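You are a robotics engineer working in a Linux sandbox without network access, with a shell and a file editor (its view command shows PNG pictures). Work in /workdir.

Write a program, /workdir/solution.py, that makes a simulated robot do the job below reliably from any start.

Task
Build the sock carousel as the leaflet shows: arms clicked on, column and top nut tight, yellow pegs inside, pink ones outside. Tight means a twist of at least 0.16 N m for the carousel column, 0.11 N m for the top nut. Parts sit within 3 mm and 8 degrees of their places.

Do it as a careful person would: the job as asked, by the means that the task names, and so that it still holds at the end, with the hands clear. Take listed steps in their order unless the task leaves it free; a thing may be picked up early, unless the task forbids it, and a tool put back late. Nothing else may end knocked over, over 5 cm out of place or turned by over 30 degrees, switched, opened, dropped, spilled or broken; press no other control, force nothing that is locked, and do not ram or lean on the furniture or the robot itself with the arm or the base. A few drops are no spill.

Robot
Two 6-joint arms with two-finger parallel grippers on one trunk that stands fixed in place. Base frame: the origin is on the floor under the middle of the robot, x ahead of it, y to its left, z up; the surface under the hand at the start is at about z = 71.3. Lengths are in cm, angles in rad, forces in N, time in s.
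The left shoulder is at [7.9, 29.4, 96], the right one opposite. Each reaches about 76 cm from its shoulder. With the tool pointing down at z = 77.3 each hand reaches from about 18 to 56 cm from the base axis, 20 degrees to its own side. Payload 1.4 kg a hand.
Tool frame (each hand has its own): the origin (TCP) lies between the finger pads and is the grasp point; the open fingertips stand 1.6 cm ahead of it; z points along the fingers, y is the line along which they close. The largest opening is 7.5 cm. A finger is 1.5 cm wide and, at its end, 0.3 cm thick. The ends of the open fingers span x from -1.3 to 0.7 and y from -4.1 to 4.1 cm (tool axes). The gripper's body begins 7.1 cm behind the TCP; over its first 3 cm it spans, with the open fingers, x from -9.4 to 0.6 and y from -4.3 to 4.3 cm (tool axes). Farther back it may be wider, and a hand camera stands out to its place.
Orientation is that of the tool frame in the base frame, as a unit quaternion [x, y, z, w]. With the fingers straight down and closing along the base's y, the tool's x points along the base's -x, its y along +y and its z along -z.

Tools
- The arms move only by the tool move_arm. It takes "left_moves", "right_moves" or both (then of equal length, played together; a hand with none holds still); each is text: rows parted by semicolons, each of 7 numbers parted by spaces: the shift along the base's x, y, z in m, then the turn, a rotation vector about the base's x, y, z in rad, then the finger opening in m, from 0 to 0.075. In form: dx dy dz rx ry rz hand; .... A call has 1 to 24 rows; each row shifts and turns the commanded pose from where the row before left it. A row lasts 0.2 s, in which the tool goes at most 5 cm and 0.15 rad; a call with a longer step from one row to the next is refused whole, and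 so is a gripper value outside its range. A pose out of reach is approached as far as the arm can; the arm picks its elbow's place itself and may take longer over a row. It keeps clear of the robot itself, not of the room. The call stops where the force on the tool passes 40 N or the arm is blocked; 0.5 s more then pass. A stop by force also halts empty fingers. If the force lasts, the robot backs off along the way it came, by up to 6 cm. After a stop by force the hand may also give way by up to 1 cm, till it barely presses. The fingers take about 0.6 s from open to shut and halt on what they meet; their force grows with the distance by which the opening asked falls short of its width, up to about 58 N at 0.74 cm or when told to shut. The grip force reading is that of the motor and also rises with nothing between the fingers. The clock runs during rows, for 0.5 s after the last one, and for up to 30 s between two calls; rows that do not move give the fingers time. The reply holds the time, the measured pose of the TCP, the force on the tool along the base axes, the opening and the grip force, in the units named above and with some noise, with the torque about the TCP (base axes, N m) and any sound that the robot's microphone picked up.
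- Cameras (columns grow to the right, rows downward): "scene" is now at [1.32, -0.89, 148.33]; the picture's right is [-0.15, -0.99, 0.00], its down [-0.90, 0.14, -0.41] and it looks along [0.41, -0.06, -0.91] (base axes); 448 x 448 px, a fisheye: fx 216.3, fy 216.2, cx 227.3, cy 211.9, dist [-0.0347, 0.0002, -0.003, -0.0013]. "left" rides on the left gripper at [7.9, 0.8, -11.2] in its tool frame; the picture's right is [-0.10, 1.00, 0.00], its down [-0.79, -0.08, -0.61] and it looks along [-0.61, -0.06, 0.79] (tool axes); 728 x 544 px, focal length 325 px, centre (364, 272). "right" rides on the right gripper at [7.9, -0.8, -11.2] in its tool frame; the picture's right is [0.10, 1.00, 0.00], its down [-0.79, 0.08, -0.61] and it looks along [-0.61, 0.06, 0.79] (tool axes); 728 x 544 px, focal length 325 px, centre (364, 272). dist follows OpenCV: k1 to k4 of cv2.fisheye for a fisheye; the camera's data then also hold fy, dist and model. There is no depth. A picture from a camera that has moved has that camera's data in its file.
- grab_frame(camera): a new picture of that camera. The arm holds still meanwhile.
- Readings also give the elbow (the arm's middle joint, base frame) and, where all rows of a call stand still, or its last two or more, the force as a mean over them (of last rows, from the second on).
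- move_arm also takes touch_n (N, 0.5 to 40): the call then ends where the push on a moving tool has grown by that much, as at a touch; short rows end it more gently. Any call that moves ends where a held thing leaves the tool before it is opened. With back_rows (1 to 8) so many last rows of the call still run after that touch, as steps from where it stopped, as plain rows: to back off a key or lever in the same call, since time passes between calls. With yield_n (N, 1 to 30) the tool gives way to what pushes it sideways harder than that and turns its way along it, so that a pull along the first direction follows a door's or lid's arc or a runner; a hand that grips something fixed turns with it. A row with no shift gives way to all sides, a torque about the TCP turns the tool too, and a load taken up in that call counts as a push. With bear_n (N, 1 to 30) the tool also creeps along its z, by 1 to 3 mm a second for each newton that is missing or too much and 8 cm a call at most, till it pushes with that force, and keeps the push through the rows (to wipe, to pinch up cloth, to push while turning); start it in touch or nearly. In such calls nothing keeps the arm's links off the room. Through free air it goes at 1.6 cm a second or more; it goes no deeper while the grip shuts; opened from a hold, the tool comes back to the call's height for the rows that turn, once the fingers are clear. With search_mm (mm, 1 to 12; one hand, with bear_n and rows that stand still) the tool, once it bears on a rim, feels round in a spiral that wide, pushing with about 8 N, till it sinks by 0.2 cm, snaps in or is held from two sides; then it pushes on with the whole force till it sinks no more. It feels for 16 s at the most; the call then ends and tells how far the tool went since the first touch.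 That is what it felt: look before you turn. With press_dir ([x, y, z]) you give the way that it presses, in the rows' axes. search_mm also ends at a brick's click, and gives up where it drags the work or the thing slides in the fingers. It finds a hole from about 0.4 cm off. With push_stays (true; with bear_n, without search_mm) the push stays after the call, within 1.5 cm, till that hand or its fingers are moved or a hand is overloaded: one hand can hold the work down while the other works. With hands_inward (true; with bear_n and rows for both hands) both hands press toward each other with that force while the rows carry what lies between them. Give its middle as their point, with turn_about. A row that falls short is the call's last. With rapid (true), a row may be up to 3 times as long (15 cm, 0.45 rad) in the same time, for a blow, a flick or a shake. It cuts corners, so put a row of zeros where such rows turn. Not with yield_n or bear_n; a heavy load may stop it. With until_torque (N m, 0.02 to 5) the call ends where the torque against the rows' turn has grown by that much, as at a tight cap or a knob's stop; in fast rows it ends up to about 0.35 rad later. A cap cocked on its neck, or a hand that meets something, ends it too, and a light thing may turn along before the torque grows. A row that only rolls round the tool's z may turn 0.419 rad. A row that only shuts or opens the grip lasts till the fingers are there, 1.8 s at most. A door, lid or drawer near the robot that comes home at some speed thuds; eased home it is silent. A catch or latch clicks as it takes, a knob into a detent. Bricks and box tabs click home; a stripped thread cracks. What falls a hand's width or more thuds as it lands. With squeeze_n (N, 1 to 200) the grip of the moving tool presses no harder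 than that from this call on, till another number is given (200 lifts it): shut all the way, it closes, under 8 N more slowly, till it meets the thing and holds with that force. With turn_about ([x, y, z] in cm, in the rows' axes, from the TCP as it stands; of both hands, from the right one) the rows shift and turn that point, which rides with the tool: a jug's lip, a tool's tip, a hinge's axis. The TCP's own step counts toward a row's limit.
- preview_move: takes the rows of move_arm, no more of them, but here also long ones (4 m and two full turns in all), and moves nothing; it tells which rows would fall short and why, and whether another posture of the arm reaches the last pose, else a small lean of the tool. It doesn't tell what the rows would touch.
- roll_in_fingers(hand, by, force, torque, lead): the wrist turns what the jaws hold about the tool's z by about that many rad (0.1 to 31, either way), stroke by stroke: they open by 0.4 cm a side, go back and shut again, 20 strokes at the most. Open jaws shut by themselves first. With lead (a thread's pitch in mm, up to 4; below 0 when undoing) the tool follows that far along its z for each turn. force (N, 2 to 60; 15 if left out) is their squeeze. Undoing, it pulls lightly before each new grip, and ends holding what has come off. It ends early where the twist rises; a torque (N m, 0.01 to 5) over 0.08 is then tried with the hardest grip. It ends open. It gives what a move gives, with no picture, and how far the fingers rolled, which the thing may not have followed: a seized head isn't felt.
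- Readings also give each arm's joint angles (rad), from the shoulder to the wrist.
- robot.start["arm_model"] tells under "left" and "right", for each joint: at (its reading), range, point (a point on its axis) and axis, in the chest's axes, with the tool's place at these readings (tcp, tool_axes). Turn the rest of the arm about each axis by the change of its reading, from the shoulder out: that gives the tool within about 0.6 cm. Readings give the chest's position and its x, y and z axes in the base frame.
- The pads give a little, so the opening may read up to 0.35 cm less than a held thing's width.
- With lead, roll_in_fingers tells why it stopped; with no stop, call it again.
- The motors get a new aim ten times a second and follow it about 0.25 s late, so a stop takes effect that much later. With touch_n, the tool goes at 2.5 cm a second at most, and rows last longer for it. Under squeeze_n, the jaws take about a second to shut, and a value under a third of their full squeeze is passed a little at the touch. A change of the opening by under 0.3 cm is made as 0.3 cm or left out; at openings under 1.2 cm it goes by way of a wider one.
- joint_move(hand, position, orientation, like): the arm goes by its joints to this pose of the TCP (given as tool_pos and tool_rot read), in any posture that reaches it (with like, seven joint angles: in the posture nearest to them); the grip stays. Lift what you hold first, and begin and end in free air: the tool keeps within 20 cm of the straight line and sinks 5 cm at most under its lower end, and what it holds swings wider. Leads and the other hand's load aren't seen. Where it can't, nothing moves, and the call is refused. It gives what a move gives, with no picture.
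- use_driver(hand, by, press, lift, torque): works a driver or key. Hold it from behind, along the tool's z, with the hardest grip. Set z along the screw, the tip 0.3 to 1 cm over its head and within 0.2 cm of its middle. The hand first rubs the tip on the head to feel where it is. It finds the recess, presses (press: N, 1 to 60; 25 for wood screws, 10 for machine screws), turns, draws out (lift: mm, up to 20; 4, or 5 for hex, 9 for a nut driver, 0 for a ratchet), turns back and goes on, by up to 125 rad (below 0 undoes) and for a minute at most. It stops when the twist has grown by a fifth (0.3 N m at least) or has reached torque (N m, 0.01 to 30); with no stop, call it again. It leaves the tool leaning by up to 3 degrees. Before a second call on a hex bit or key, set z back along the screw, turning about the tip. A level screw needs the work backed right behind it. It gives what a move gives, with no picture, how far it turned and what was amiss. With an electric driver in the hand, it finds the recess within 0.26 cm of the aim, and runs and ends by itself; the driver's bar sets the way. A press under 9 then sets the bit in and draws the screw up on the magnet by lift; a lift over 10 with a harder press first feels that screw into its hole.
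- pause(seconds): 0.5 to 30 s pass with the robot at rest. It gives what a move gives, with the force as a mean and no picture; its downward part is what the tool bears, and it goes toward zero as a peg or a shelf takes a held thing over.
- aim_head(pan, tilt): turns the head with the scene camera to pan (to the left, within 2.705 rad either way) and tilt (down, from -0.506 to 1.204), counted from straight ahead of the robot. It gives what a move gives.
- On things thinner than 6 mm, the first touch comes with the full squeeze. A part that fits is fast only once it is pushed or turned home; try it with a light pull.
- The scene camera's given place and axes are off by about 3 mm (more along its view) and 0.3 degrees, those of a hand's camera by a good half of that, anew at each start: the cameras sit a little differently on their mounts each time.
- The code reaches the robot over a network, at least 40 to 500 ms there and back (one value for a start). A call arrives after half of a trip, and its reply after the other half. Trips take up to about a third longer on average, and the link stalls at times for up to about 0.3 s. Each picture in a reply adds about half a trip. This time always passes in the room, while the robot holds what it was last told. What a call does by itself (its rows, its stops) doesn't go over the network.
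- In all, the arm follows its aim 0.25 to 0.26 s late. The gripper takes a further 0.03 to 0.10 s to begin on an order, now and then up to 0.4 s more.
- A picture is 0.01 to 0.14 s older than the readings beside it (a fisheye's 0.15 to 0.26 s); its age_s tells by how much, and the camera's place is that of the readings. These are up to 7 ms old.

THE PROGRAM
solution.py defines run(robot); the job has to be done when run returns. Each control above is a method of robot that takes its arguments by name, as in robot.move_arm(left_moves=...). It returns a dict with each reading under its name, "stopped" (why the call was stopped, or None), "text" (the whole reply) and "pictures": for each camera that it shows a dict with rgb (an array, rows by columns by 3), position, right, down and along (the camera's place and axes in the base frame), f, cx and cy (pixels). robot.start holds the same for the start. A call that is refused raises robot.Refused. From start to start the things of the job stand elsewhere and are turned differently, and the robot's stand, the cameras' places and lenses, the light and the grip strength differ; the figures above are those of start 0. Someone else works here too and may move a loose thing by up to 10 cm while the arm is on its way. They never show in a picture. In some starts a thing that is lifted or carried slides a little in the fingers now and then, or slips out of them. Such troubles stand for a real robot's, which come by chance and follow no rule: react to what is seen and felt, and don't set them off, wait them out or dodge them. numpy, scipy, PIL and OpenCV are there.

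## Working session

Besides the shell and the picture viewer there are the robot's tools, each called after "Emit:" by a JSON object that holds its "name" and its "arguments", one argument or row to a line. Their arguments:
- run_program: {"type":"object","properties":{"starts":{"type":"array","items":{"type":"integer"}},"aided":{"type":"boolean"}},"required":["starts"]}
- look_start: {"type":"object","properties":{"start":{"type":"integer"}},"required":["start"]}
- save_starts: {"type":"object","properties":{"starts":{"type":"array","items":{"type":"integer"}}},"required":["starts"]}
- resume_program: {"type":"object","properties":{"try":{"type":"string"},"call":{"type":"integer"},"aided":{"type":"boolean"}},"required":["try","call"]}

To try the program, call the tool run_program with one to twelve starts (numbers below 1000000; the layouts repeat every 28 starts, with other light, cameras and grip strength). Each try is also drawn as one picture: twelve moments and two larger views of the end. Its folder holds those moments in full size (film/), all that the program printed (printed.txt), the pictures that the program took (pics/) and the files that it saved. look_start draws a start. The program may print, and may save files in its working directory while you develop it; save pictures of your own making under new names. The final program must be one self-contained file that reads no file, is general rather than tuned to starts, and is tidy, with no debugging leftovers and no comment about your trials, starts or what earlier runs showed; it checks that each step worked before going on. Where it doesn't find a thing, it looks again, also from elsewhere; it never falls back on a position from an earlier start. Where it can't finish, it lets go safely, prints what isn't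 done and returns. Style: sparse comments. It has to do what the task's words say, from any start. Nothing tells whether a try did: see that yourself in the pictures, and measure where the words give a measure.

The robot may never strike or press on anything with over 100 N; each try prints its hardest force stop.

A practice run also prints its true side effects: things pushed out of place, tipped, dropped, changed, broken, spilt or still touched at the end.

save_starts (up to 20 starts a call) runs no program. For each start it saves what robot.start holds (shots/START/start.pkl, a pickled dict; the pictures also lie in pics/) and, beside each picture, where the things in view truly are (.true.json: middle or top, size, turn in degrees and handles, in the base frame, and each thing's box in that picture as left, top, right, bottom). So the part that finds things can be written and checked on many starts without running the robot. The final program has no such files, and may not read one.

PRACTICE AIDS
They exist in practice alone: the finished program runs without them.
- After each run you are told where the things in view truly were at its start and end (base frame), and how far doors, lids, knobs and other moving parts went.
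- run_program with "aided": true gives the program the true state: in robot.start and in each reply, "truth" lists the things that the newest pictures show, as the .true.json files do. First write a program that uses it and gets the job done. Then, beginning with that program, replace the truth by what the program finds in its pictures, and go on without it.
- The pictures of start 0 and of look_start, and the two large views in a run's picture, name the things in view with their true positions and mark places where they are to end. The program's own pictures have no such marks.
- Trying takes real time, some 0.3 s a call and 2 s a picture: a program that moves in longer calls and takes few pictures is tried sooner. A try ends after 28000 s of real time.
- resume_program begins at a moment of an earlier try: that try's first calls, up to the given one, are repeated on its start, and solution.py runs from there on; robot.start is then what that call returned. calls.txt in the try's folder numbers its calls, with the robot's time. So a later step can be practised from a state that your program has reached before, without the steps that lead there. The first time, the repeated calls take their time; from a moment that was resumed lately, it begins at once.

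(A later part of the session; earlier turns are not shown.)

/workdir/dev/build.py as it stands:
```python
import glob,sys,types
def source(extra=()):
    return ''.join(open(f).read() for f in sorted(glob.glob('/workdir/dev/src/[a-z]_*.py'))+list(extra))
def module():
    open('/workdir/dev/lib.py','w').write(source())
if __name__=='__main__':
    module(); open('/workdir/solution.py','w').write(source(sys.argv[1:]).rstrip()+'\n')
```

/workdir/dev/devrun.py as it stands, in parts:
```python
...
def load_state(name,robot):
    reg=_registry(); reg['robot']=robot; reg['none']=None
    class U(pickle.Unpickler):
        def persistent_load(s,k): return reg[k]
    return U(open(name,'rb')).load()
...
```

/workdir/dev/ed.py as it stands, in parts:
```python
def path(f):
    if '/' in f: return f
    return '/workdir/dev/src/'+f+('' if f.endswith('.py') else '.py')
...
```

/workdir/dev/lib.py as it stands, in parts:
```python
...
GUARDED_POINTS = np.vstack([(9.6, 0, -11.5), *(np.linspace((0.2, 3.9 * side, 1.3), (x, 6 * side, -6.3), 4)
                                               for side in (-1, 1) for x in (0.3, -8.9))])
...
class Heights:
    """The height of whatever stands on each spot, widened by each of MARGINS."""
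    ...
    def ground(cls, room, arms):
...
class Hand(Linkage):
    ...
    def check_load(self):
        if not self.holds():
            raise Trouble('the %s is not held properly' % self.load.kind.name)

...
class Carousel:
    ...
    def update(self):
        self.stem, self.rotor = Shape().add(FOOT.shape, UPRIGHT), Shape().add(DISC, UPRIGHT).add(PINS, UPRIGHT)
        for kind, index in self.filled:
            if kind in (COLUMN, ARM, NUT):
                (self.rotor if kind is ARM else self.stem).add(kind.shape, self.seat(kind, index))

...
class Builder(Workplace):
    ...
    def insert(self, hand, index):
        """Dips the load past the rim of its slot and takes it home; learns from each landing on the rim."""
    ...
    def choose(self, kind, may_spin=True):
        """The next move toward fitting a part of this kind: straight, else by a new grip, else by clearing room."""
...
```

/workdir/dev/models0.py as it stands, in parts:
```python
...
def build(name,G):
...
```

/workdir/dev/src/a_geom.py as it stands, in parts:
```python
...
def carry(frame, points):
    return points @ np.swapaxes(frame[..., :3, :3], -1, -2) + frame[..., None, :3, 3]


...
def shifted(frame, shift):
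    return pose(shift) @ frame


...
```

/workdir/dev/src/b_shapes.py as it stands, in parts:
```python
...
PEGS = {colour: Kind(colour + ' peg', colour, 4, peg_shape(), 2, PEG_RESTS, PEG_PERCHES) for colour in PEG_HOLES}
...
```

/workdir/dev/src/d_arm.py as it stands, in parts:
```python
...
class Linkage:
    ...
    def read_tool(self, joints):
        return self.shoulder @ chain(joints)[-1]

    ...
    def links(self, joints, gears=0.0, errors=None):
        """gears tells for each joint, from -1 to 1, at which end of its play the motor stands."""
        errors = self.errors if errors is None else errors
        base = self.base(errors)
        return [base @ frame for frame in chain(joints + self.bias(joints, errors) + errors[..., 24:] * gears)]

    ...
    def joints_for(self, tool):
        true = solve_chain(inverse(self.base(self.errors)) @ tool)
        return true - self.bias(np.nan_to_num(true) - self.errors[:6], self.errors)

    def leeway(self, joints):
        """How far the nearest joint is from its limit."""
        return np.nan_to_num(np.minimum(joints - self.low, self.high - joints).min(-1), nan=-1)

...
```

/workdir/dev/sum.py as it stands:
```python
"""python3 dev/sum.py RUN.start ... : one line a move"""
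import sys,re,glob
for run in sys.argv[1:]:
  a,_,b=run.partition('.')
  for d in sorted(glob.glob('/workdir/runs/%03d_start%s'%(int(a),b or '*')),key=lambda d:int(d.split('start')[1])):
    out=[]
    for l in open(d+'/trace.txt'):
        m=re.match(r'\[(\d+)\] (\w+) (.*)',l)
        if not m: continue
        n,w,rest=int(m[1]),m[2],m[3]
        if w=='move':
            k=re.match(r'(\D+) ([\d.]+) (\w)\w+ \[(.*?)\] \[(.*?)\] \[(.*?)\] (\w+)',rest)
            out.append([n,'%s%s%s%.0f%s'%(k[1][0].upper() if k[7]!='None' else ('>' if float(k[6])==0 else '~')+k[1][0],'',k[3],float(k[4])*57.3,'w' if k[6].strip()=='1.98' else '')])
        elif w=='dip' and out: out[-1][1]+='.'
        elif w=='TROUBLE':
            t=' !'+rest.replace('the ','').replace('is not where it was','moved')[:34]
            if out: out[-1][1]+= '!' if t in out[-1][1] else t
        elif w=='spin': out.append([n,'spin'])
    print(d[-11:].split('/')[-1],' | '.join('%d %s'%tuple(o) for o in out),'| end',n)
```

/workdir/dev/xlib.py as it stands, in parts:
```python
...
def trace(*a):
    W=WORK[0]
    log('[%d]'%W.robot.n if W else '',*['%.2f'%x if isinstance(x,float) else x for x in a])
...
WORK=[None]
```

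View /workdir/dev/a.png

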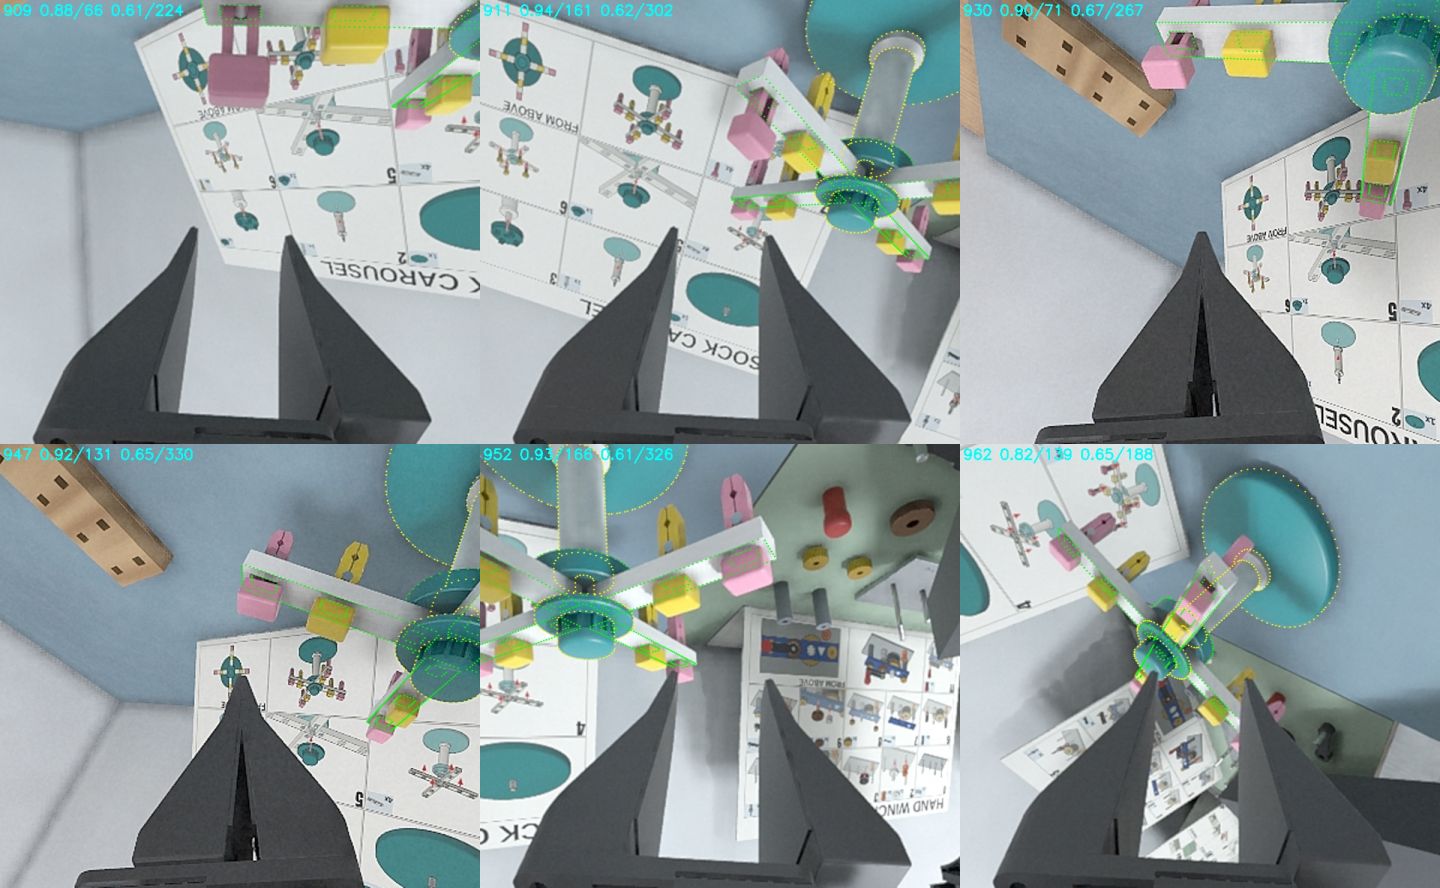

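```bash
cd /workdir && grep -H "not held properly" runs/0[4-6]*/trace.txt | sed 's/trace.txt://; s/TROUBLE the//; s/is not held properly//; s/runs\///' | awk '{k=$1; sub(/\/.*/,"",k); c[k]++; if(c[k]<=3) printf "%s | ", $0} END{print ""}'; 
cat > /tmp/t.py <<'E'
import glob,re,collections
st=collections.defaultdict(list)
for f in sorted(glob.glob('/workdir/runs/05[5-9]*/trace.txt')+glob.glob('/workdir/runs/06*/trace.txt')):
    cur=None
    for l in open(f):
        m=re.match(r'\[(\d+)\] move (\w+) peg \S+ \w+ \[(\S+)\] \[(\S+)\] \[(\S+)\] (\w+)',l)
        if m: cur=dict(f=f.split('/')[-2],n=m[1],lean=round(float(m[3])*57.3),w=m[5],idx=m[6],dips=0,push=0,col=m[2]) if m[6]!='None' else None
        elif ' move ' in l: cur=None
        if not cur: continue
        if '] dip' in l: cur['dips']+=1
        m=re.match(r'\[\d+\] press (\d+) (\S+)',l)
        if m: cur['push']=int(m[1]); cur['after']=float(m[2])
        if 'TROUBLE' in l and cur['dips']: st[cur['w'],cur['lean']].append((cur['dips'],'FAIL',cur['f'])); cur=None
        elif '] seated' in l:
            st[cur['w'],cur['lean']].append((cur['dips'],cur['after'],cur['f'])); cur=None
for k in sorted(st):
    v=st[k]; print(k,len(v),'dips %.1f'%(sum(x[0] for x in v)/len(v)),[(x) for x in v if x[1]=='FAIL' or x[1]>0.3 or x[0]>4])
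E
python3 /tmp/t.py
```

```text
051_start0/[80]  column  | 051_start0/[111]  column  | 051_start0/[137]  column  | 056_start12/[633]  yellow peg  | 056_start19/[577]  arm  | 058_start12/[659]  yellow peg  | 059_start12/[607]  yellow peg  | 059_start35/[73]  pink peg  | 060_start39/[460]  hub  | 061_start48/[209]  arm  | 061_start48/[633]  arm  | 
('1.38', -15) 8 dips 2.1 [(10, 'FAIL', '061_start46')]
('1.38', 0) 6 dips 1.0 []
('1.38', 10) 24 dips 1.1 []
('1.38', 20) 49 dips 1.3 [(9, -0.39, '056_start15'), (4, 2.45, '061_start44')]
('1.38', 30) 21 dips 1.4 [(5, -0.23, '056_start15')]
('1.38', 40) 9 dips 1.1 []
('1.38', 50) 9 dips 1.1 []
('1.38', 60) 1 dips 1.0 []
('1.98', 30) 1 dips 2.0 []
('1.98', 40) 4 dips 1.5 []
('1.98', 50) 2 dips 1.5 []
('1.98', 60) 2 dips 1.0 [(1, 1.33, '061_start49')]
```

```bash
cd /workdir && grep -H "TROUBLE" runs/05[1-9]*/trace.txt runs/06*/trace.txt | grep -i "stopped\|held\|met something" | sed 's/trace.txt://; s/TROUBLE the//; s/runs\///' | awk '{k=$1; sub(/\/.*/,"",k); c[k]++; if(c[k]<=3) print substr($0,1,150)}'; ls runs | grep -c "05[1-9]\|06"; awk -F'[][]' '$2>=208 && $2<=232' runs/061_start49/trace.txt | grep -v "miss\|land" | cut -c1-170
```

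```text
051_start0/[80]  column is not held properly
051_start0/[111]  column is not held properly
051_start0/[137]  column is not held properly
055_start22/[451]  nut is not held as it should be
056_start12/[598]  yellow peg is held too much askew
056_start12/[633]  yellow peg is not held properly
056_start19/[74]  left arm was stopped: stopped in row 1 (left hand): the held thing left the tool; the commanded pose is now the measured one
056_start19/[363]  left arm was stopped: stopped in row 7 (left hand): the held thing left the tool; the commanded pose is now the measured one
056_start19/[577]  arm is not held properly
058_start12/[659]  yellow peg is not held properly
059_start12/[357]  nut is not held as it should be
059_start12/[607]  yellow peg is not held properly
059_start26/[591]  right arm was stopped: stopped in row 19 (right hand): the held thing left the tool; the commanded pose is now the measured one
059_start35/[73]  pink peg is not held properly
060_start39/[460]  hub is not held properly
060_start42/[292]  arm is held too much askew
061_start48/[209]  arm is not held properly
061_start48/[633]  arm is not held properly
061_start49/[228]  left arm was stopped: stopped in row 5 (left hand): the held thing left the tool; the commanded pose is now the measured one
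41
[216] seated [-0.3  0.5  2.7] [([38.1, 16.8, 85.8], -20.0, 1, 84.7)]
   [220] met 0.89/108 0.86/139 dz 0.14 spun [-0.04  0.06 -0.07] [ -0.   -0.1 -19.7] [(-20.0, 0)] 
[220] inspect hub 0 -0.11 met 0.87 55.70 colour 0.92 0.93
[220] move arm 2.49 left [0.17] [0.02] [1.8] 0 [46.12 -2.43 74.49]
[222] confirm arm 0.99 112.00 1.00 1.00 [0.11 0.06 0.08 0.   0.   0.  ] [-0.  0.  0.]
[224] confirm arm 0.99 130.00 1.00 1.00 [ 0.    0.06 -0.04 -0.    0.    0.  ] [ 0.03 -0.03 -0.04]
[228] TROUBLE the left arm was stopped: stopped in row 5 (left hand): the held thing left the tool; the commanded pose is now the measured one
[231] move arm 3.68 left [0.52] [0.14] [1.8] None [44.9   6.67 74.5 ]
```

```bash
cd /workdir && awk -F'[][]' '$2>=603 && $2<=800' runs/061_start46/trace.txt | grep "move\|dip\|sunk\|TROUBLE\|press\|set down\|spin" | cut -c1-210 | head -60
```

```text
[603] move yellow peg 3.41 left [-0.26] [1.08] [1.38] 1 [44.29 15.   76.66]
[634] dip 0.12 [0.  1.7 9.1] [([28.6, 20.7, 89.4], -140.0, 9, 86.6)]
[635] sunk -0.13 [-0.01 -0.01  0.05] [ 0.05 -0.06  0.13]
[654] dip 0.19 [0.  2.  7.1] [([28.5, 20.8, 89.4], -133.0, 14, 86.6)]
[655] sunk -0.17 [-0.04 -0.01  0.15] [-0.17 -0.15  0.17]
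[669] dip 0.24 [-0.5  2.5  8.8] [([28.6, 21.0, 89.4], -137.0, 13, 86.6)]
[670] sunk -0.12 [-0.05  0.01  0.16] [-0.05 -0.01  0.12]
[680] dip 0.22 [ 2.  3. 10.] [([28.6, 20.8, 89.4], -138.0, 14, 86.6)]
[681] sunk -0.18 [-0.   -0.05  0.16] [-0.04 -0.17  0.18]
[691] dip 0.27 [0.3 2.3 9.9] [([28.5, 20.9, 89.4], -136.0, 14, 86.6)]
[692] sunk -0.22 [-0.08  0.04  0.15] [-0.18  0.03  0.22]
[698] dip 0.20 [ 0.7  1.8 10.6] [([28.5, 20.8, 89.4], -139.0, 11, 86.6)]
[699] sunk -0.16 [-0.   -0.04  0.16] [ 0.04 -0.22  0.16]
[713] dip 0.27 [-0.1  3.   9.4] [([28.4, 21.0, 89.4], -140.0, 12, 86.6)]
[714] sunk -0.14 [-0.07  0.03  0.15] [-0.08 -0.03  0.14]
[725] dip 0.11 [-0.2  1.4  7.6] [([28.6, 20.9, 89.4], -139.0, 11, 86.6)]
[726] sunk -0.21 [ 0.02 -0.06  0.14] [ 0.03 -0.14  0.21]
[754] dip 0.00 [1.2 3.1 9. ] [([28.7, 21.1, 89.3], -137.0, 13, 86.5)]
[755] sunk -0.18 [-0.08  0.05  0.15] [0.   0.17 0.18]
[773] dip 0.18 [0.1 1.7 7.9] [([28.8, 20.9, 89.4], -137.0, 15, 86.5)]
[774] sunk -0.21 [ 0.01 -0.04  0.14] [-0.04 -0.12  0.21]
[775] TROUBLE the yellow peg does not go in
[785] set down [([38.1, 3.9, 76.7], 60.0, 9, 73.9), ([33.4, 10.5, 76.6], -56.0, 0, 74.0)]
[789] move yellow peg 5.99 left [0.7] [1.05] [1.38] 0 [36.91  2.7  75.32]
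[798] TROUBLE the fingers do not get round the yellow peg
[800] move yellow peg 6.83 left [0.7] [3.55] [1.98] 1 [61.98 -1.74 76.65]
```

```bash
cd /workdir && awk -F'[][]' '$2>=603 && $2<=660' runs/061_start46/trace.txt | grep -v " arm 0" | cut -c1-190 | head -50;  grep -n "press" runs/061_start46/trace.txt | sed -E 's/.*\[([0-9]+)\] press.*\[\(\[([0-9. ,-]+)\], [0-9.-]+, [0-9]+, 76.[0-9]\)\]$/\1 \2/' | awk '{k=$2 $3; if(k!=p) print; p=k}' | cut -c1-100 | head -20
```

```text
   [603] met 0.89/64 0.76/308 dz -0.00 spun [-0.01 -0.02 -0.04] [ -0.5   0.6 130.2] [(40.0, 0)] 
[603] inspect yellow peg 2 -0.02 met 0.92 28.74 colour 0.99 0.38
[603] move yellow peg 3.41 left [-0.26] [1.08] [1.38] 1 [44.29 15.   76.66]
[605] confirm yellow peg 0.96 24.99 1.00 1.00 [-0.    0.1  -0.67 -0.   -0.   -0.01] [ 0.    0.   -0.02]
[607] confirm yellow peg 0.88 37.60 0.98 1.00 [-0.04 -0.19  0.09 -0.    0.    0.01] [-0.01 -0.01  0.09]
[608] pick miss [ 0.04 -0.03 -0.12  0.    0.    0.  ]
[612]    held 0.95 20.07 [-1.92 -0.03  5.01]
   [612] met 0.82/51 0.97/143 0.98/63 dz -0.00 spun [ 0.01  0.   -0.07] [ -0.4   0.6 130.2] [(40.0, 0)]  ERR yellow lean -15 along -0.32 prior -0.32 lat 0.25
[612]    miss [  0.12 -15.99  -6.56  -0.22   2.81  -0.18]
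[614]    held 0.95 20.07 [-1.9  -0.04  5.09]
   [614] met 0.59/36 0.62/118 0.98/54 dz -0.00 spun [ 0.05  0.1  -0.07] [ -0.5   1.4 130.2] [(40.0, 0)]  ERR yellow lean -15 along -0.13 prior -0.19 lat 0.22
[614]    miss [ 1.3  -9.19 -1.05 -0.02  0.11  0.02]
[619]    held 0.95 20.07 [-1.88 -0.05  5.09]
   [619] met 0.67/36 0.63/140 0.95/64 dz 0.01 spun [ 0.05  0.11 -0.08] [ -0.2   1.6 130.1] [(40.0, 0)]  ERR yellow lean -15 along -0.18 prior -0.23 lat 0.18
[619]    miss [-1.24 -0.23  0.14  0.27  0.22  0.36]
[624]    held 0.86 20.07 [-1.91 -0.05  5.08]
   [624] met 0.48/35 0.85/149 0.96/60 dz 0.01 spun [ 0.05  0.11 -0.08] [  1.3   1.4 129.3] [(40.0, 0)]  ERR yellow lean -15 along -0.15 prior -0.20 lat 0.21
[624]    miss [-1.25  2.21  0.23  0.72  0.41  0.5 ]
[629]    held 0.91 20.07 [-1.88 -0.05  5.08]
   [629] met 0.58/37 0.66/130 0.98/60 dz 0.02 spun [ 0.03  0.08 -0.08] [  0.   2. 130.] [(40.0, 0)]  ERR yellow lean -15 along -0.19 prior -0.23 lat 0.20
[629]    miss [-0.49 -1.61  0.43 -0.19  0.97  1.05]
[634] dip 0.12 [0.  1.7 9.1] [([28.6, 20.7, 89.4], -140.0, 9, 86.6)]
   [635] met 0.58/34 0.66/130 0.94/63 dz 0.00 spun [ 0.01  0.09 -0.13] [ -0.3   1.  129.8] [(40.0, 1)]  ERR yellow lean -15 along -0.15 prior -0.19 lat 0.26
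[635] sunk -0.13 [-0.01 -0.01  0.05] [ 0.05 -0.06  0.13]
[637]    held 0.81 20.07 [-1.88 -0.05  5.09]
   [637] met 0.57/42 0.73/135 0.97/63 dz -0.01 spun [-0.02 -0.07 -0.03] [  0.6  -0.4 129.4] [(40.0, 0)]  ERR yellow lean -15 along -0.23 prior -0.27 lat 0.19
[637]    miss [-0.54  5.86 -0.37  0.1   0.55  0.59]
[643]    held 0.92 20.07 [-1.92 -0.05  5.08]
   [643] met 0.51/33 0.81/113 0.96/54 dz 0.00 spun [-0.06 -0.05 -0.05] [  0.4  -0.6 129.6] [(40.0, 0)]  ERR yellow lean -15 along -0.26 prior -0.31 lat 0.22
[643]    miss [ 0.93 -0.07 -0.11  0.04 -0.56 -1.  ]
[648]    held 0.91 20.07 [-1.95 -0.05  5.07]
   [648] met 0.52/38 0.81/113 0.98/53 dz 0.01 spun [-0.08  0.05 -0.05] [  0.3  -0.6 129.6] [(40.0, 0)]  ERR yellow lean -15 along -0.27 prior -0.33 lat 0.23
[648]    miss [ 0.8  -0.29 -0.14 -0.02 -0.49 -1.07]
[653]    held 0.93 20.07 [-1.95 -0.05  5.08]
   [653] met 0.50/37 0.85/113 0.98/53 dz 0.01 spun [-0.12  0.17 -0.04] [  0.7   0.  129.7] [(40.0, 0)]  ERR yellow lean -15 along -0.21 prior -0.28 lat 0.25
[653]    miss [ 0.72 -0.35  0.05 -0.02 -0.28 -1.12]
[654] dip 0.19 [0.  2.  7.1] [([28.5, 20.8, 89.4], -133.0, 14, 86.6)]
   [655] met 0.55/22 0.79/109 0.98/54 dz -0.01 spun [-0.09  0.02 -0.05] [  0.7  -1.4 129.1] [(40.0, 1)]  ERR yellow lean -15 along -0.20 prior -0.27 lat 0.31
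[655] sunk -0.17 [-0.04 -0.01  0.15] [-0.17 -0.15  0.17]
[657]    held 0.86 20.07 [-1.92 -0.04  5.08]
   [657] met 0.52/33 0.80/108 0.96/54 dz -0.00 spun [-0.05 -0.03 -0.05] [  0.4  -1.1 129.3] [(40.0, 0)]  ERR yellow lean -15 along -0.23 prior -0.29 lat 0.27
[657]    miss [ 1.78 -2.84 -1.99  0.24 -0.79 -1.66]
566 33.3, 25.0, 82.1
875 33.2, 25.0, 82.1
915 33.3, 25.0, 82.1
999 33.2, 25.0, 82.1
```

```bash
cd /workdir && grep "stroke\|tighten\|move\|TROUBLE" runs/061_start46/trace.txt | awk -F'[][]' '$2<=570' | cut -c1-230 | awk '/tighten/{if(t++>1) next} /stroke/{if(s++>1) next} /move/{t=0;s=0} {print}' | head -50
```

```text
[43] move column 16.00 left [1.57] [1.93] [2.85] None [54.12  5.23 75.64]
[68] move column 6.15 right [-0.87] [0.38] [2.85] None [26.76 11.34 75.64]
[92] move column 0.78 left [0.52] [0.14] [2.85] 0 [39.22 -5.13 79.95]
[130] stroke True 1.58 [-0.1  -0.28  0.1 ] [ 2.4 -0.7  0.4] 3.00 [-0.11 -0.25 -0.18]  [([33.3, 25.0, 82.5], -74.0, 0, 76.5)]
[135] stroke True 1.57 [-0.12 -0.18  0.06] [2.2 0.8 1.3] 3.02 [-0.06 -0.11 -0.1 ]  [([33.3, 25.0, 82.4], 81.0, 0, 76.5)]
[165] tighten 0.00 -1.65 [-0.03  0.11  0.01] [ 0.7  1.7 10.4] [([33.3, 25.0, 82.2], 143.0, 0, 76.2), ([68.0, -4.7, 75.0], -13.0, 0, 74.0), ([33.3, 25.0, 75.8], -111.0, 0, 74.0)] 
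[166] tighten 0.01 -1.65 [-0.02 -0.22  0.21] [-3.7  0.5 10.9] [([33.3, 25.0, 82.2], 143.0, 0, 76.2), ([68.0, -4.7, 75.0], -13.0, 0, 74.0), ([33.3, 25.0, 75.8], -111.0, 0, 74.0)] 
[186] move hub 1.57 right [0.8] [0.32] [5.8] 0 [ 55.38 -14.83  75.05]
[229] move arm 2.49 left [0.17] [0.02] [1.8] 0 [38.86  3.76 74.49]
[263] move arm 2.56 left [0.] [0.] [1.8] 2 [33.64  1.45 74.49]
[303] move arm 3.24 left [0.] [0.] [1.8] 3 [30.21 -4.62 74.49]
[333] move arm 9.54 right [0.52] [0.14] [1.8] None [38.78 12.43 74.49]
[358] move arm 3.04 left [0.17] [0.92] [1.8] 1 [38.12  4.11 74.5 ]
[394] move nut 4.37 right [0.91] [0.41] [2.85] 0 [68.05 -4.61 74.98]
[399] TROUBLE the nut is not where it was
[401] move nut 5.06 right [0.91] [0.41] [2.85] 0 [68.06 -4.6  74.98]
[403] TROUBLE the nut is not where it was
[405] move nut 5.88 right [0.91] [0.41] [2.85] 0 [68.08 -4.6  74.98]
[410] TROUBLE the nut is not where it was
[412] move nut 8.08 right [0.99] [0.49] [0.] None [68.95 -2.41 75.  ]
[414] TROUBLE the nut is not where it was
[416] move nut 7.55 right [0.91] [1.11] [2.75] None [68.06 -4.58 74.99]
[436] move nut 0.65 left [0.35] [0.06] [2.85] 0 [37.95  4.17 74.99]
[469] stroke True 1.58 [-0.07 -0.07  0.05] [ 2.2 -0.9  1.4] 2.87 [-0.17 -0.37 -0.08]  [([33.3, 25.0, 88.5], 168.0, 0, 87.5)]
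[474] stroke True 1.58 [0.03 0.04 0.08] [ 2.5 -1.2  3.2] 2.90 [-0.18 -0.33 -0.01]  [([33.2, 25.0, 88.5], -38.0, 0, 87.5)]
[529] tighten 0.00 -1.65 [ 0.06  0.29 -0.01] [ 4.3 -1.1  9.2] [([33.2, 25.0, 82.1], 130.0, 0, 76.2), ([33.2, 25.0, 88.0], 20.0, 0, 87.0), ([33.2, 25.0, 75.8], -111.0, 0, 74.0)] 
[530] tighten 0.01 -1.64 [0.09 0.13 0.11] [-2.6  0.2  9.1] [([33.2, 25.0, 82.1], 130.0, 0, 76.2), ([33.2, 25.0, 88.0], 20.0, 0, 87.0), ([33.2, 25.0, 75.8], -111.0, 0, 74.0)] 
[546] move yellow peg 1.42 left [0.35] [0.1] [1.38] 3 [ 35.75 -10.29  76.65]
```

```bash
cd /workdir && python3 dev/sum.py 61.44 | cut -c1-1500; n=$(grep "press" runs/061_start44/trace.txt | awk '$3>=15' | head -1 | tr -d '[]' | cut -d' ' -f1); awk -F'[][]' -v a=$((n-50)) -v b=$((n+35)) '$2>=a && $2<=b' runs/061_start44/trace.txt | grep "move\|dip\|sunk\|TROUBLE\|press\|inspect" | cut -c1-170
```

```text
061_start44 54 ~al10 | 79 ~pr40 | 102 ~cl-90 | 122 Cl68. | 223 Hr40 !hub moved | 229 Hr40. | 255 Al20. | 286 Al10. | 319 Ar40. | 351 spin | 362 Ar40...... | 496 >nr57 !nut moved | 498 >nr57 !nut does not follow fingertips | 509 >nr57 | 519 >nr57 | 528 >nr52 | 535 Nr46... | 690 Yl20. | 714 Yl20. | 742 Yl10. | 767 Yr40. | 807 Pl20.... | 920 Pr20. | 967 spin | 977 Pr20. | 1011 spin | 1021 Pl50w. | end 1091
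[797] dip 0.64 [-0.9 -2.6  4. ] [([31.9, 13.8, 88.9], -113.0, 1, 86.3)]
[798] sunk 0.51 [-0.01 -0.04  0.03] [-0.04 -0.13 -0.51]
[799] press 6 2.15 [2.2 2.7 5.6] [([31.8, 13.8, 87.7], -112.0, 1, 85.0)] [([34.0, 19.3, 82.1], -171.0, 0, 76.2)]
[800] press 6 0.33 [ 0.  -0.8  7.6] [([31.8, 13.8, 85.9], -111.0, 1, 83.3)] [([34.0, 19.3, 82.1], -171.0, 0, 76.2)]
[801] press 6 -0.18 [-1.4 -6.1 15.4] [([31.8, 13.9, 85.5], -112.0, 1, 82.8)] [([34.0, 19.3, 82.1], -171.0, 0, 76.2)]
[802] press 6 -0.21 [-2.7 -5.7 17.6] [([31.8, 13.9, 85.5], -112.0, 1, 82.8)] [([34.0, 19.3, 82.1], -171.0, 0, 76.2)]
[807] inspect yellow peg 0 0.04 met 0.97 35.98 colour 0.99 0.38
[807] move pink peg 1.28 left [0.35] [0.1] [1.38] 3 [35.25  3.25 76.64]
[828] dip 0.84 [-2.   1.5  4.9] [([28.5, 21.5, 85.5], -20.0, 2, 82.8), ([25.1, 22.8, 88.7], 159.0, 4, 86.0)]
[829] sunk 0.57 [-0.03  0.01  0.04] [-0.17  0.07 -0.57]
[830] press 6 2.64 [ 1.3 -0.8  7.4] [([25.0, 22.8, 87.9], 159.0, 1, 85.2)] [([34.0, 19.3, 82.1], -171.0, 0, 76.2)]
[832] press 6 2.56 [-1.4  0.4  2.9] [([25.0, 22.8, 87.8], 159.0, 1, 85.2)] [([34.0, 19.3, 82.1], -171.0, 0, 76.2)]
[834] press 9 2.55 [-0.8  0.8  3.3] [([25.0, 22.8, 87.8], 159.0, 1, 85.2)] [([34.0, 19.3, 82.1], -171.0, 0, 76.2)]
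[836] press 12 2.55 [-0.7  0.5  4.1] [([25.0, 22.8, 87.8], 159.0, 1, 85.2)] [([34.0, 19.3, 82.1], -171.0, 0, 76.2)]
[838] press 15 2.55 [-0.3  1.2  3. ] [([25.0, 22.8, 87.8], 159.0, 1, 85.2)] [([34.0, 19.3, 82.1], -171.0, 0, 76.2)]
[840] press 18 2.54 [-0.1  0.7  3.4] [([25.0, 22.8, 87.8], 159.0, 1, 85.2)] [([34.0, 19.3, 82.1], -171.0, 0, 76.2)]
[852] dip 0.57 [-3.1  0.9  1.7] [([28.4, 21.4, 85.5], -20.0, 2, 82.8), ([25.1, 22.7, 88.9], 159.0, 4, 86.2)]
[853] sunk 0.42 [ 0.03 -0.02 -0.04] [-0.15  0.07 -0.42]
[854] press 6 2.72 [ 0.  -0.2  7.4] [([24.9, 22.8, 87.9], 159.0, 1, 85.3)] [([34.0, 19.3, 82.1], -171.0, 0, 76.2)]
[856] press 6 2.57 [-0.7 -0.3  4.1] [([25.0, 22.8, 87.8], 159.0, 1, 85.1)] [([34.0, 19.3, 82.1], -171.0, 0, 76.2)]
[858] press 9 2.57 [-0.4  0.4  3.4] [([25.0, 22.8, 87.8], 159.0, 1, 85.1)] [([34.0, 19.3, 82.1], -171.0, 0, 76.2)]
[860] press 12 2.56 [-0.7  0.2  3.5] [([25.0, 22.8, 87.8], 159.0, 1, 85.1)] [([34.0, 19.3, 82.1], -171.0, 0, 76.2)]
[862] press 15 2.56 [-1.5  0.8  2.2] [([25.0, 22.8, 87.8], 159.0, 1, 85.1)] [([34.0, 19.3, 82.1], -171.0, 0, 76.2)]
[864] press 18 2.56 [0.3 0.2 2.7] [([25.0, 22.8, 87.8], 159.0, 1, 85.1)] [([34.0, 19.3, 82.1], -171.0, 0, 76.2)]
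```

```bash
cd /workdir && cat > dev/st.py <<'E'
import sys; sys.path.insert(0,'/workdir/dev')
import build,types
S=types.ModuleType('S'); sys.modules['S']=S
exec(compile(build.source(['/workdir/dev/devrun.py','/workdir/dev/xlib.py']),'S','exec'),S.__dict__)
S.QUIET=False
class Dummy:
    n=0; truth=None
    class Refused(Exception): pass
def state(run,start,call):
    W=S.load_state('/workdir/runs/%03d_start%d/state_%d.pkl'%(run,start,call),Dummy()); S.WORK[0]=W
    W.ground=S.Heights.ground(W.room,W.hands)
    if W.carousel: W.carousel.update()
    return W
globals().update({k:v for k,v in S.__dict__.items() if not k.startswith('__')})
E
cat > /tmp/t.py <<'E'
from st import *
for c in (43,68,92): 
    W=state(61,46,c); print(c,W.carousel.frame[:3,3])
W=state(61,44,807); m=W.choose(PEGS['pink']); h=m.hand
print(m.index,m.grip.leans,h.low,h.high)
for dz in (4,3,2.5,2,1,0,-1):
    t=shifted(m.target@m.grip.frames[0],dz*Z); j=h.joints_for(t); print(dz,j,h.leeway(j),carry(h.read_tool(j),GUARDED_POINTS[:1]))
print(t); print([l[:3,3] for l in h.links(j)])
E
dev/py /tmp/t.py; sed -n 1,110p dev/src/d_arm.py; awk -F'[][]' '$2>=864 && $2<=920' runs/061_start44/trace.txt | grep "move\|dip\|sunk\|TROUBLE\|press\|inspect" | cut -c1-110 | tail -22
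```

```text
43 [27.95 24.09 74.  ]
68 [27.95 24.09 74.  ]
92 [27.95 24.09 74.  ]
3 [0.35] [-3.02 -1.54  0.42 -1.54 -1.54 -2.06] [2.58 2.06 3.05 1.54 1.54 2.06]
4 [-0.34 -0.4   2.34  0.88  0.02  0.03] 0.6511450228891659 [[ 13.07  27.89 100.81]]
3 [-0.34 -0.39  2.37  0.84  0.02  0.03] 0.6794524049773187 [[13.07 27.88 99.81]]
2.5 [-0.34 -0.39  2.39  0.82  0.02  0.03] 0.6616737807366988 [[13.07 27.88 99.31]]
2 [-0.34 -0.39  2.41  0.8   0.02  0.03] 0.6441389976211123 [[13.07 27.88 98.81]]
1 [-0.34 -0.37  2.44  0.75  0.02  0.03] 0.6098152752908881 [[13.07 27.88 97.81]]
0 [-0.34 -0.36  2.48  0.71  0.02  0.03] 0.576515647494924 [[13.07 27.88 96.81]]
-1 [-0.34 -0.35  2.51  0.66  0.02  0.03] 0.5442841465731401 [[13.07 27.88 95.8 ]]
[[-0.87  0.37  0.32 25.03]
 [ 0.34  0.93 -0.13 23.01]
 [-0.34 -0.   -0.94 87.88]
 [ 0.    0.    0.    1.  ]]
[array([ 5.71, 30.14, 95.91]), array([ 7.59, 29.46, 95.94]), array([ -1.07,  32.55, 120.69]), array([ 21.19,  24.49, 111.97]), array([ 23.59,  23.64, 104.98]), array([ 23.59,  23.64, 104.98]), array([25.03, 23.01, 87.88])]
# ---------------------------------------------------------------- the arms' geometry

UPPER_ARM, FOREARM, WRIST, SHOULDER_OFFSET, ELBOW_BEND = 26.4, 25.22, 7.44, 2.0, 0.2403
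FLANGE = pose([4.4, 0, 16.6])
LINKS = pose([(0, 0, 0), (SHOULDER_OFFSET, 0, 0), (0, 0, UPPER_ARM), (0, 0, FOREARM), (0, 0, WRIST), (0, 0, 0)])
AXES = np.array([Z, Y, Y, Y, X, Z])
BENDS = np.array([0, 0, -ELBOW_BEND, ELBOW_BEND, 0, 0])
# mass in kg, the link that bears it and its place on that link
MASSES = [(1.3, 1, (0, 0, 13)), (0.9, 2, (0, 0, 13)), (0.4, 3, (0, 0, 4)), (0.4, 4, (0, 0, 3.5)), (0.7, 5, (1.8, 0, 9))]
# what the readings may be off by: joint zeros, shoulder's pose, camera's mount, flex per N m, play
ERROR_SPREAD = np.r_[[0.035] * 6, 0.8, 0.8, 0.8, 0.015, 0.015, 0.001, [0.17] * 3, [0.003] * 3,
                     1e-5, 0.002, 0.003, 0.008, 0.015, 1e-5, [0.001] * 6]
USUAL_ERRORS = np.r_[np.zeros(18), 0, 0.0007, 0, 0.008, 0.008, 0, -0.0028, -0.001, -0.0002, -0.0006, -0.0011, -0.0012]


def chain(joints):
    """The poses of the six links and of the tool, seen from the shoulder."""
    frames = [np.eye(4)]
    for k in range(6):
        frames.append(frames[-1] @ LINKS[k] @ about(AXES[k], joints[..., k] + BENDS[k]))
    return frames[1:] + [frames[-1] @ FLANGE]


def solve_chain(tool):
    """The joints that put the tool there; nan where it is out of reach."""
    wrist = point(tool, -FLANGE[:3, 3])
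    swing = heading(wrist)
    local = spin(np.multiply.outer(-swing, Z)) @ tool[..., :3, :3]
    pitch = np.arctan2(local[..., 0, 2], local[..., 2, 2]) % (2 * PI)
    out = length(wrist[..., :2]) - SHOULDER_OFFSET - WRIST * np.sin(pitch)
    up = wrist[..., 2] - WRIST * np.cos(pitch)
    cosine = (out ** 2 + up ** 2 - UPPER_ARM ** 2 - FOREARM ** 2) / (2 * UPPER_ARM * FOREARM)
    elbow = np.arccos(np.where(np.abs(cosine) < 1, cosine, np.nan))
    lift = np.arctan2(out, up) - np.arctan2(FOREARM * np.sin(elbow), UPPER_ARM + FOREARM * np.cos(elbow))
    return np.stack([swing, lift, elbow + ELBOW_BEND, pitch - lift - elbow - ELBOW_BEND,
                     np.arcsin(-local[..., 1, 2].clip(-1, 1)), np.arctan2(local[..., 1, 0], local[..., 1, 1])], -1)


def weight_torques(joints):
    links, torques = chain(joints), np.zeros_like(joints)
    for mass, bearer, place in MASSES:
        centre = point(links[bearer], place)
        for k in range(bearer + 1):
            moment = np.cross(centre - links[k][..., :3, 3], -0.0981 * mass * Z)
            torques[..., k] += (moment * (links[k][..., :3, :3] @ AXES[k])).sum(-1)
    return torques


def read_pose(reply, name):
    return pose(reply[name + '_tool_pos'], Rotation.from_quat(reply[name + '_tool_rot']).as_rotvec())


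class Linkage:
    """One arm: where its readings put the tool, and where the tool truly is by the errors learnt so far."""

    def __init__(self, name, start):
        model = start['arm_model'][name]
        self.name, self.side = name, model['axis'][0][2]
        self.shoulder = pose(np.round(start['chest position'], 1) + [*model['point'][0][:2], 0])
        self.low, self.high = np.sort([self.from_reading(ends) for ends in np.array(model['range']).T], 0)
        self.low[2] = 0.42
        self.mount = inverse(read_pose(start, name)) @ camera_pose(start['pictures'][name])
        self.errors = USUAL_ERRORS.copy()

    def from_reading(self, reading):
        return (np.delete(reading, 2) - [0, 0, 0, 0, PI / 2, 0]) * [self.side, 1, 1, 1, self.side, self.side]

    def to_reading(self, joints):
        return np.insert(joints * [self.side, 1, 1, 1, self.side, self.side] + [0, 0, 0, 0, PI / 2, 0], 2, 0)

    def read_tool(self, joints):
        return self.shoulder @ chain(joints)[-1]

    def read_joints(self, tool):
        return solve_chain(inverse(self.shoulder) @ tool)

    def base(self, errors):
        return self.shoulder @ pose(errors[..., 6:9], errors[..., 9:12])

    def links(self, joints, gears=0.0, errors=None):
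        """gears tells for each joint, from -1 to 1, at which end of its play the motor stands."""
        errors = self.errors if errors is None else errors
        base = self.base(errors)
        return [base @ frame for frame in chain(joints + self.bias(joints, errors) + errors[..., 24:] * gears)]

    @staticmethod
    def bias(joints, errors):
        return errors[..., :6] + errors[..., 18:24] * weight_torques(joints)

    def tool(self, joints):
        return self.links(joints)[-1]

    def lens(self, errors=None):
        errors = self.errors if errors is None else errors
        return self.mount @ pose(errors[..., 12:15], errors[..., 15:18])

    def camera(self, joints, gears, errors):
        return self.links(joints, gears, errors)[-1] @ self.lens(errors)

    def joints_for(self, tool):
        true = solve_chain(inverse(self.base(self.errors)) @ tool)
        return true - self.bias(np.nan_to_num(true) - self.errors[:6], self.errors)

    def leeway(self, joints):
        """How far the nearest joint is from its limit."""
        return np.nan_to_num(np.minimum(joints - self.low, self.high - joints).min(-1), nan=-1)

    def reaches(self, tools):
        return self.leeway(self.joints_for(tools)) > 0

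[864] press 18 2.56 [0.3 0.2 2.7] [([25.0, 22.8, 87.8], 159.0, 1, 85.1)] [([34.0, 19.3, 82.1], -171.0, 0, 76.2
[877] dip 0.01 [-3.   0.9 12.2] [([28.5, 21.4, 85.4], -20.0, 2, 82.7), ([25.4, 22.6, 89.3], 159.0, 2, 86.7)]
[878] sunk -0.10 [ 0.2  -0.1  -0.27] [ 0.19 -0.08  0.1 ]
[884] dip 0.81 [-1.7  2.2  5.3] [([28.5, 21.4, 85.5], -20.0, 2, 82.8), ([25.1, 22.7, 88.6], 160.0, 3, 85.9)]
[885] sunk 0.66 [ 0.12 -0.1  -0.18] [-0.16  0.08 -0.66]
[886] press 6 2.60 [ 1.2 -0.3  7.6] [([25.0, 22.8, 87.6], 159.0, 0, 84.9)] [([34.0, 19.3, 82.1], -171.0, 0, 76
[888] press 6 2.47 [-0.5 -0.1  2.6] [([25.0, 22.8, 87.4], 159.0, 0, 84.8)] [([34.0, 19.3, 82.1], -171.0, 0, 76
[890] press 9 2.47 [-0.2  0.9  3.3] [([25.0, 22.8, 87.4], 159.0, 0, 84.8)] [([34.0, 19.3, 82.1], -171.0, 0, 76
[892] press 12 2.45 [-1.1  0.1  3.2] [([25.0, 22.7, 87.4], 159.0, 0, 84.8)] [([34.0, 19.3, 82.1], -171.0, 0, 7
[894] press 15 2.45 [-0.3  0.4  2.3] [([25.0, 22.7, 87.4], 159.0, 1, 84.8)] [([34.0, 19.3, 82.1], -171.0, 0, 7
[896] press 18 2.45 [-0.4  0.3  3.3] [([25.0, 22.7, 87.4], 159.0, 1, 84.8)] [([34.0, 19.3, 82.1], -171.0, 0, 7
[901] inspect pink peg 3 2.13 met 0.97 37.72 colour 0.99 0.84
[906] inspect pink peg 3 2.11 met 0.96 45.10 colour 0.95 0.84
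[913] press 6 1.64 [-0.2  0.3  6.7] [([25.0, 22.7, 87.4], 159.0, 1, 84.7)] [([34.0, 19.3, 82.1], -171.0, 0, 76
[914] press 6 0.57 [-0.4  0.7  8.1] [([25.0, 22.7, 86.3], 159.0, 1, 83.7)] [([34.0, 19.3, 82.1], -171.0, 0, 76
[915] press 6 -0.38 [-0.5 -0.8  9.2] [([25.0, 22.8, 85.4], 159.0, 1, 82.7)] [([34.0, 19.3, 82.1], -171.0, 0, 7
[916] press 6 -0.49 [-1.2  0.2 14.5] [([25.0, 22.8, 85.3], 159.0, 2, 82.6)] [([34.0, 19.3, 82.1], -171.0, 0, 7
[920] inspect pink peg 3 0.01 met 0.89 43.67 colour 0.99 0.47
[920] move pink peg 1.51 right [0.35] [0.1] [1.38] 0 [35.86 -3.55 76.64]
```

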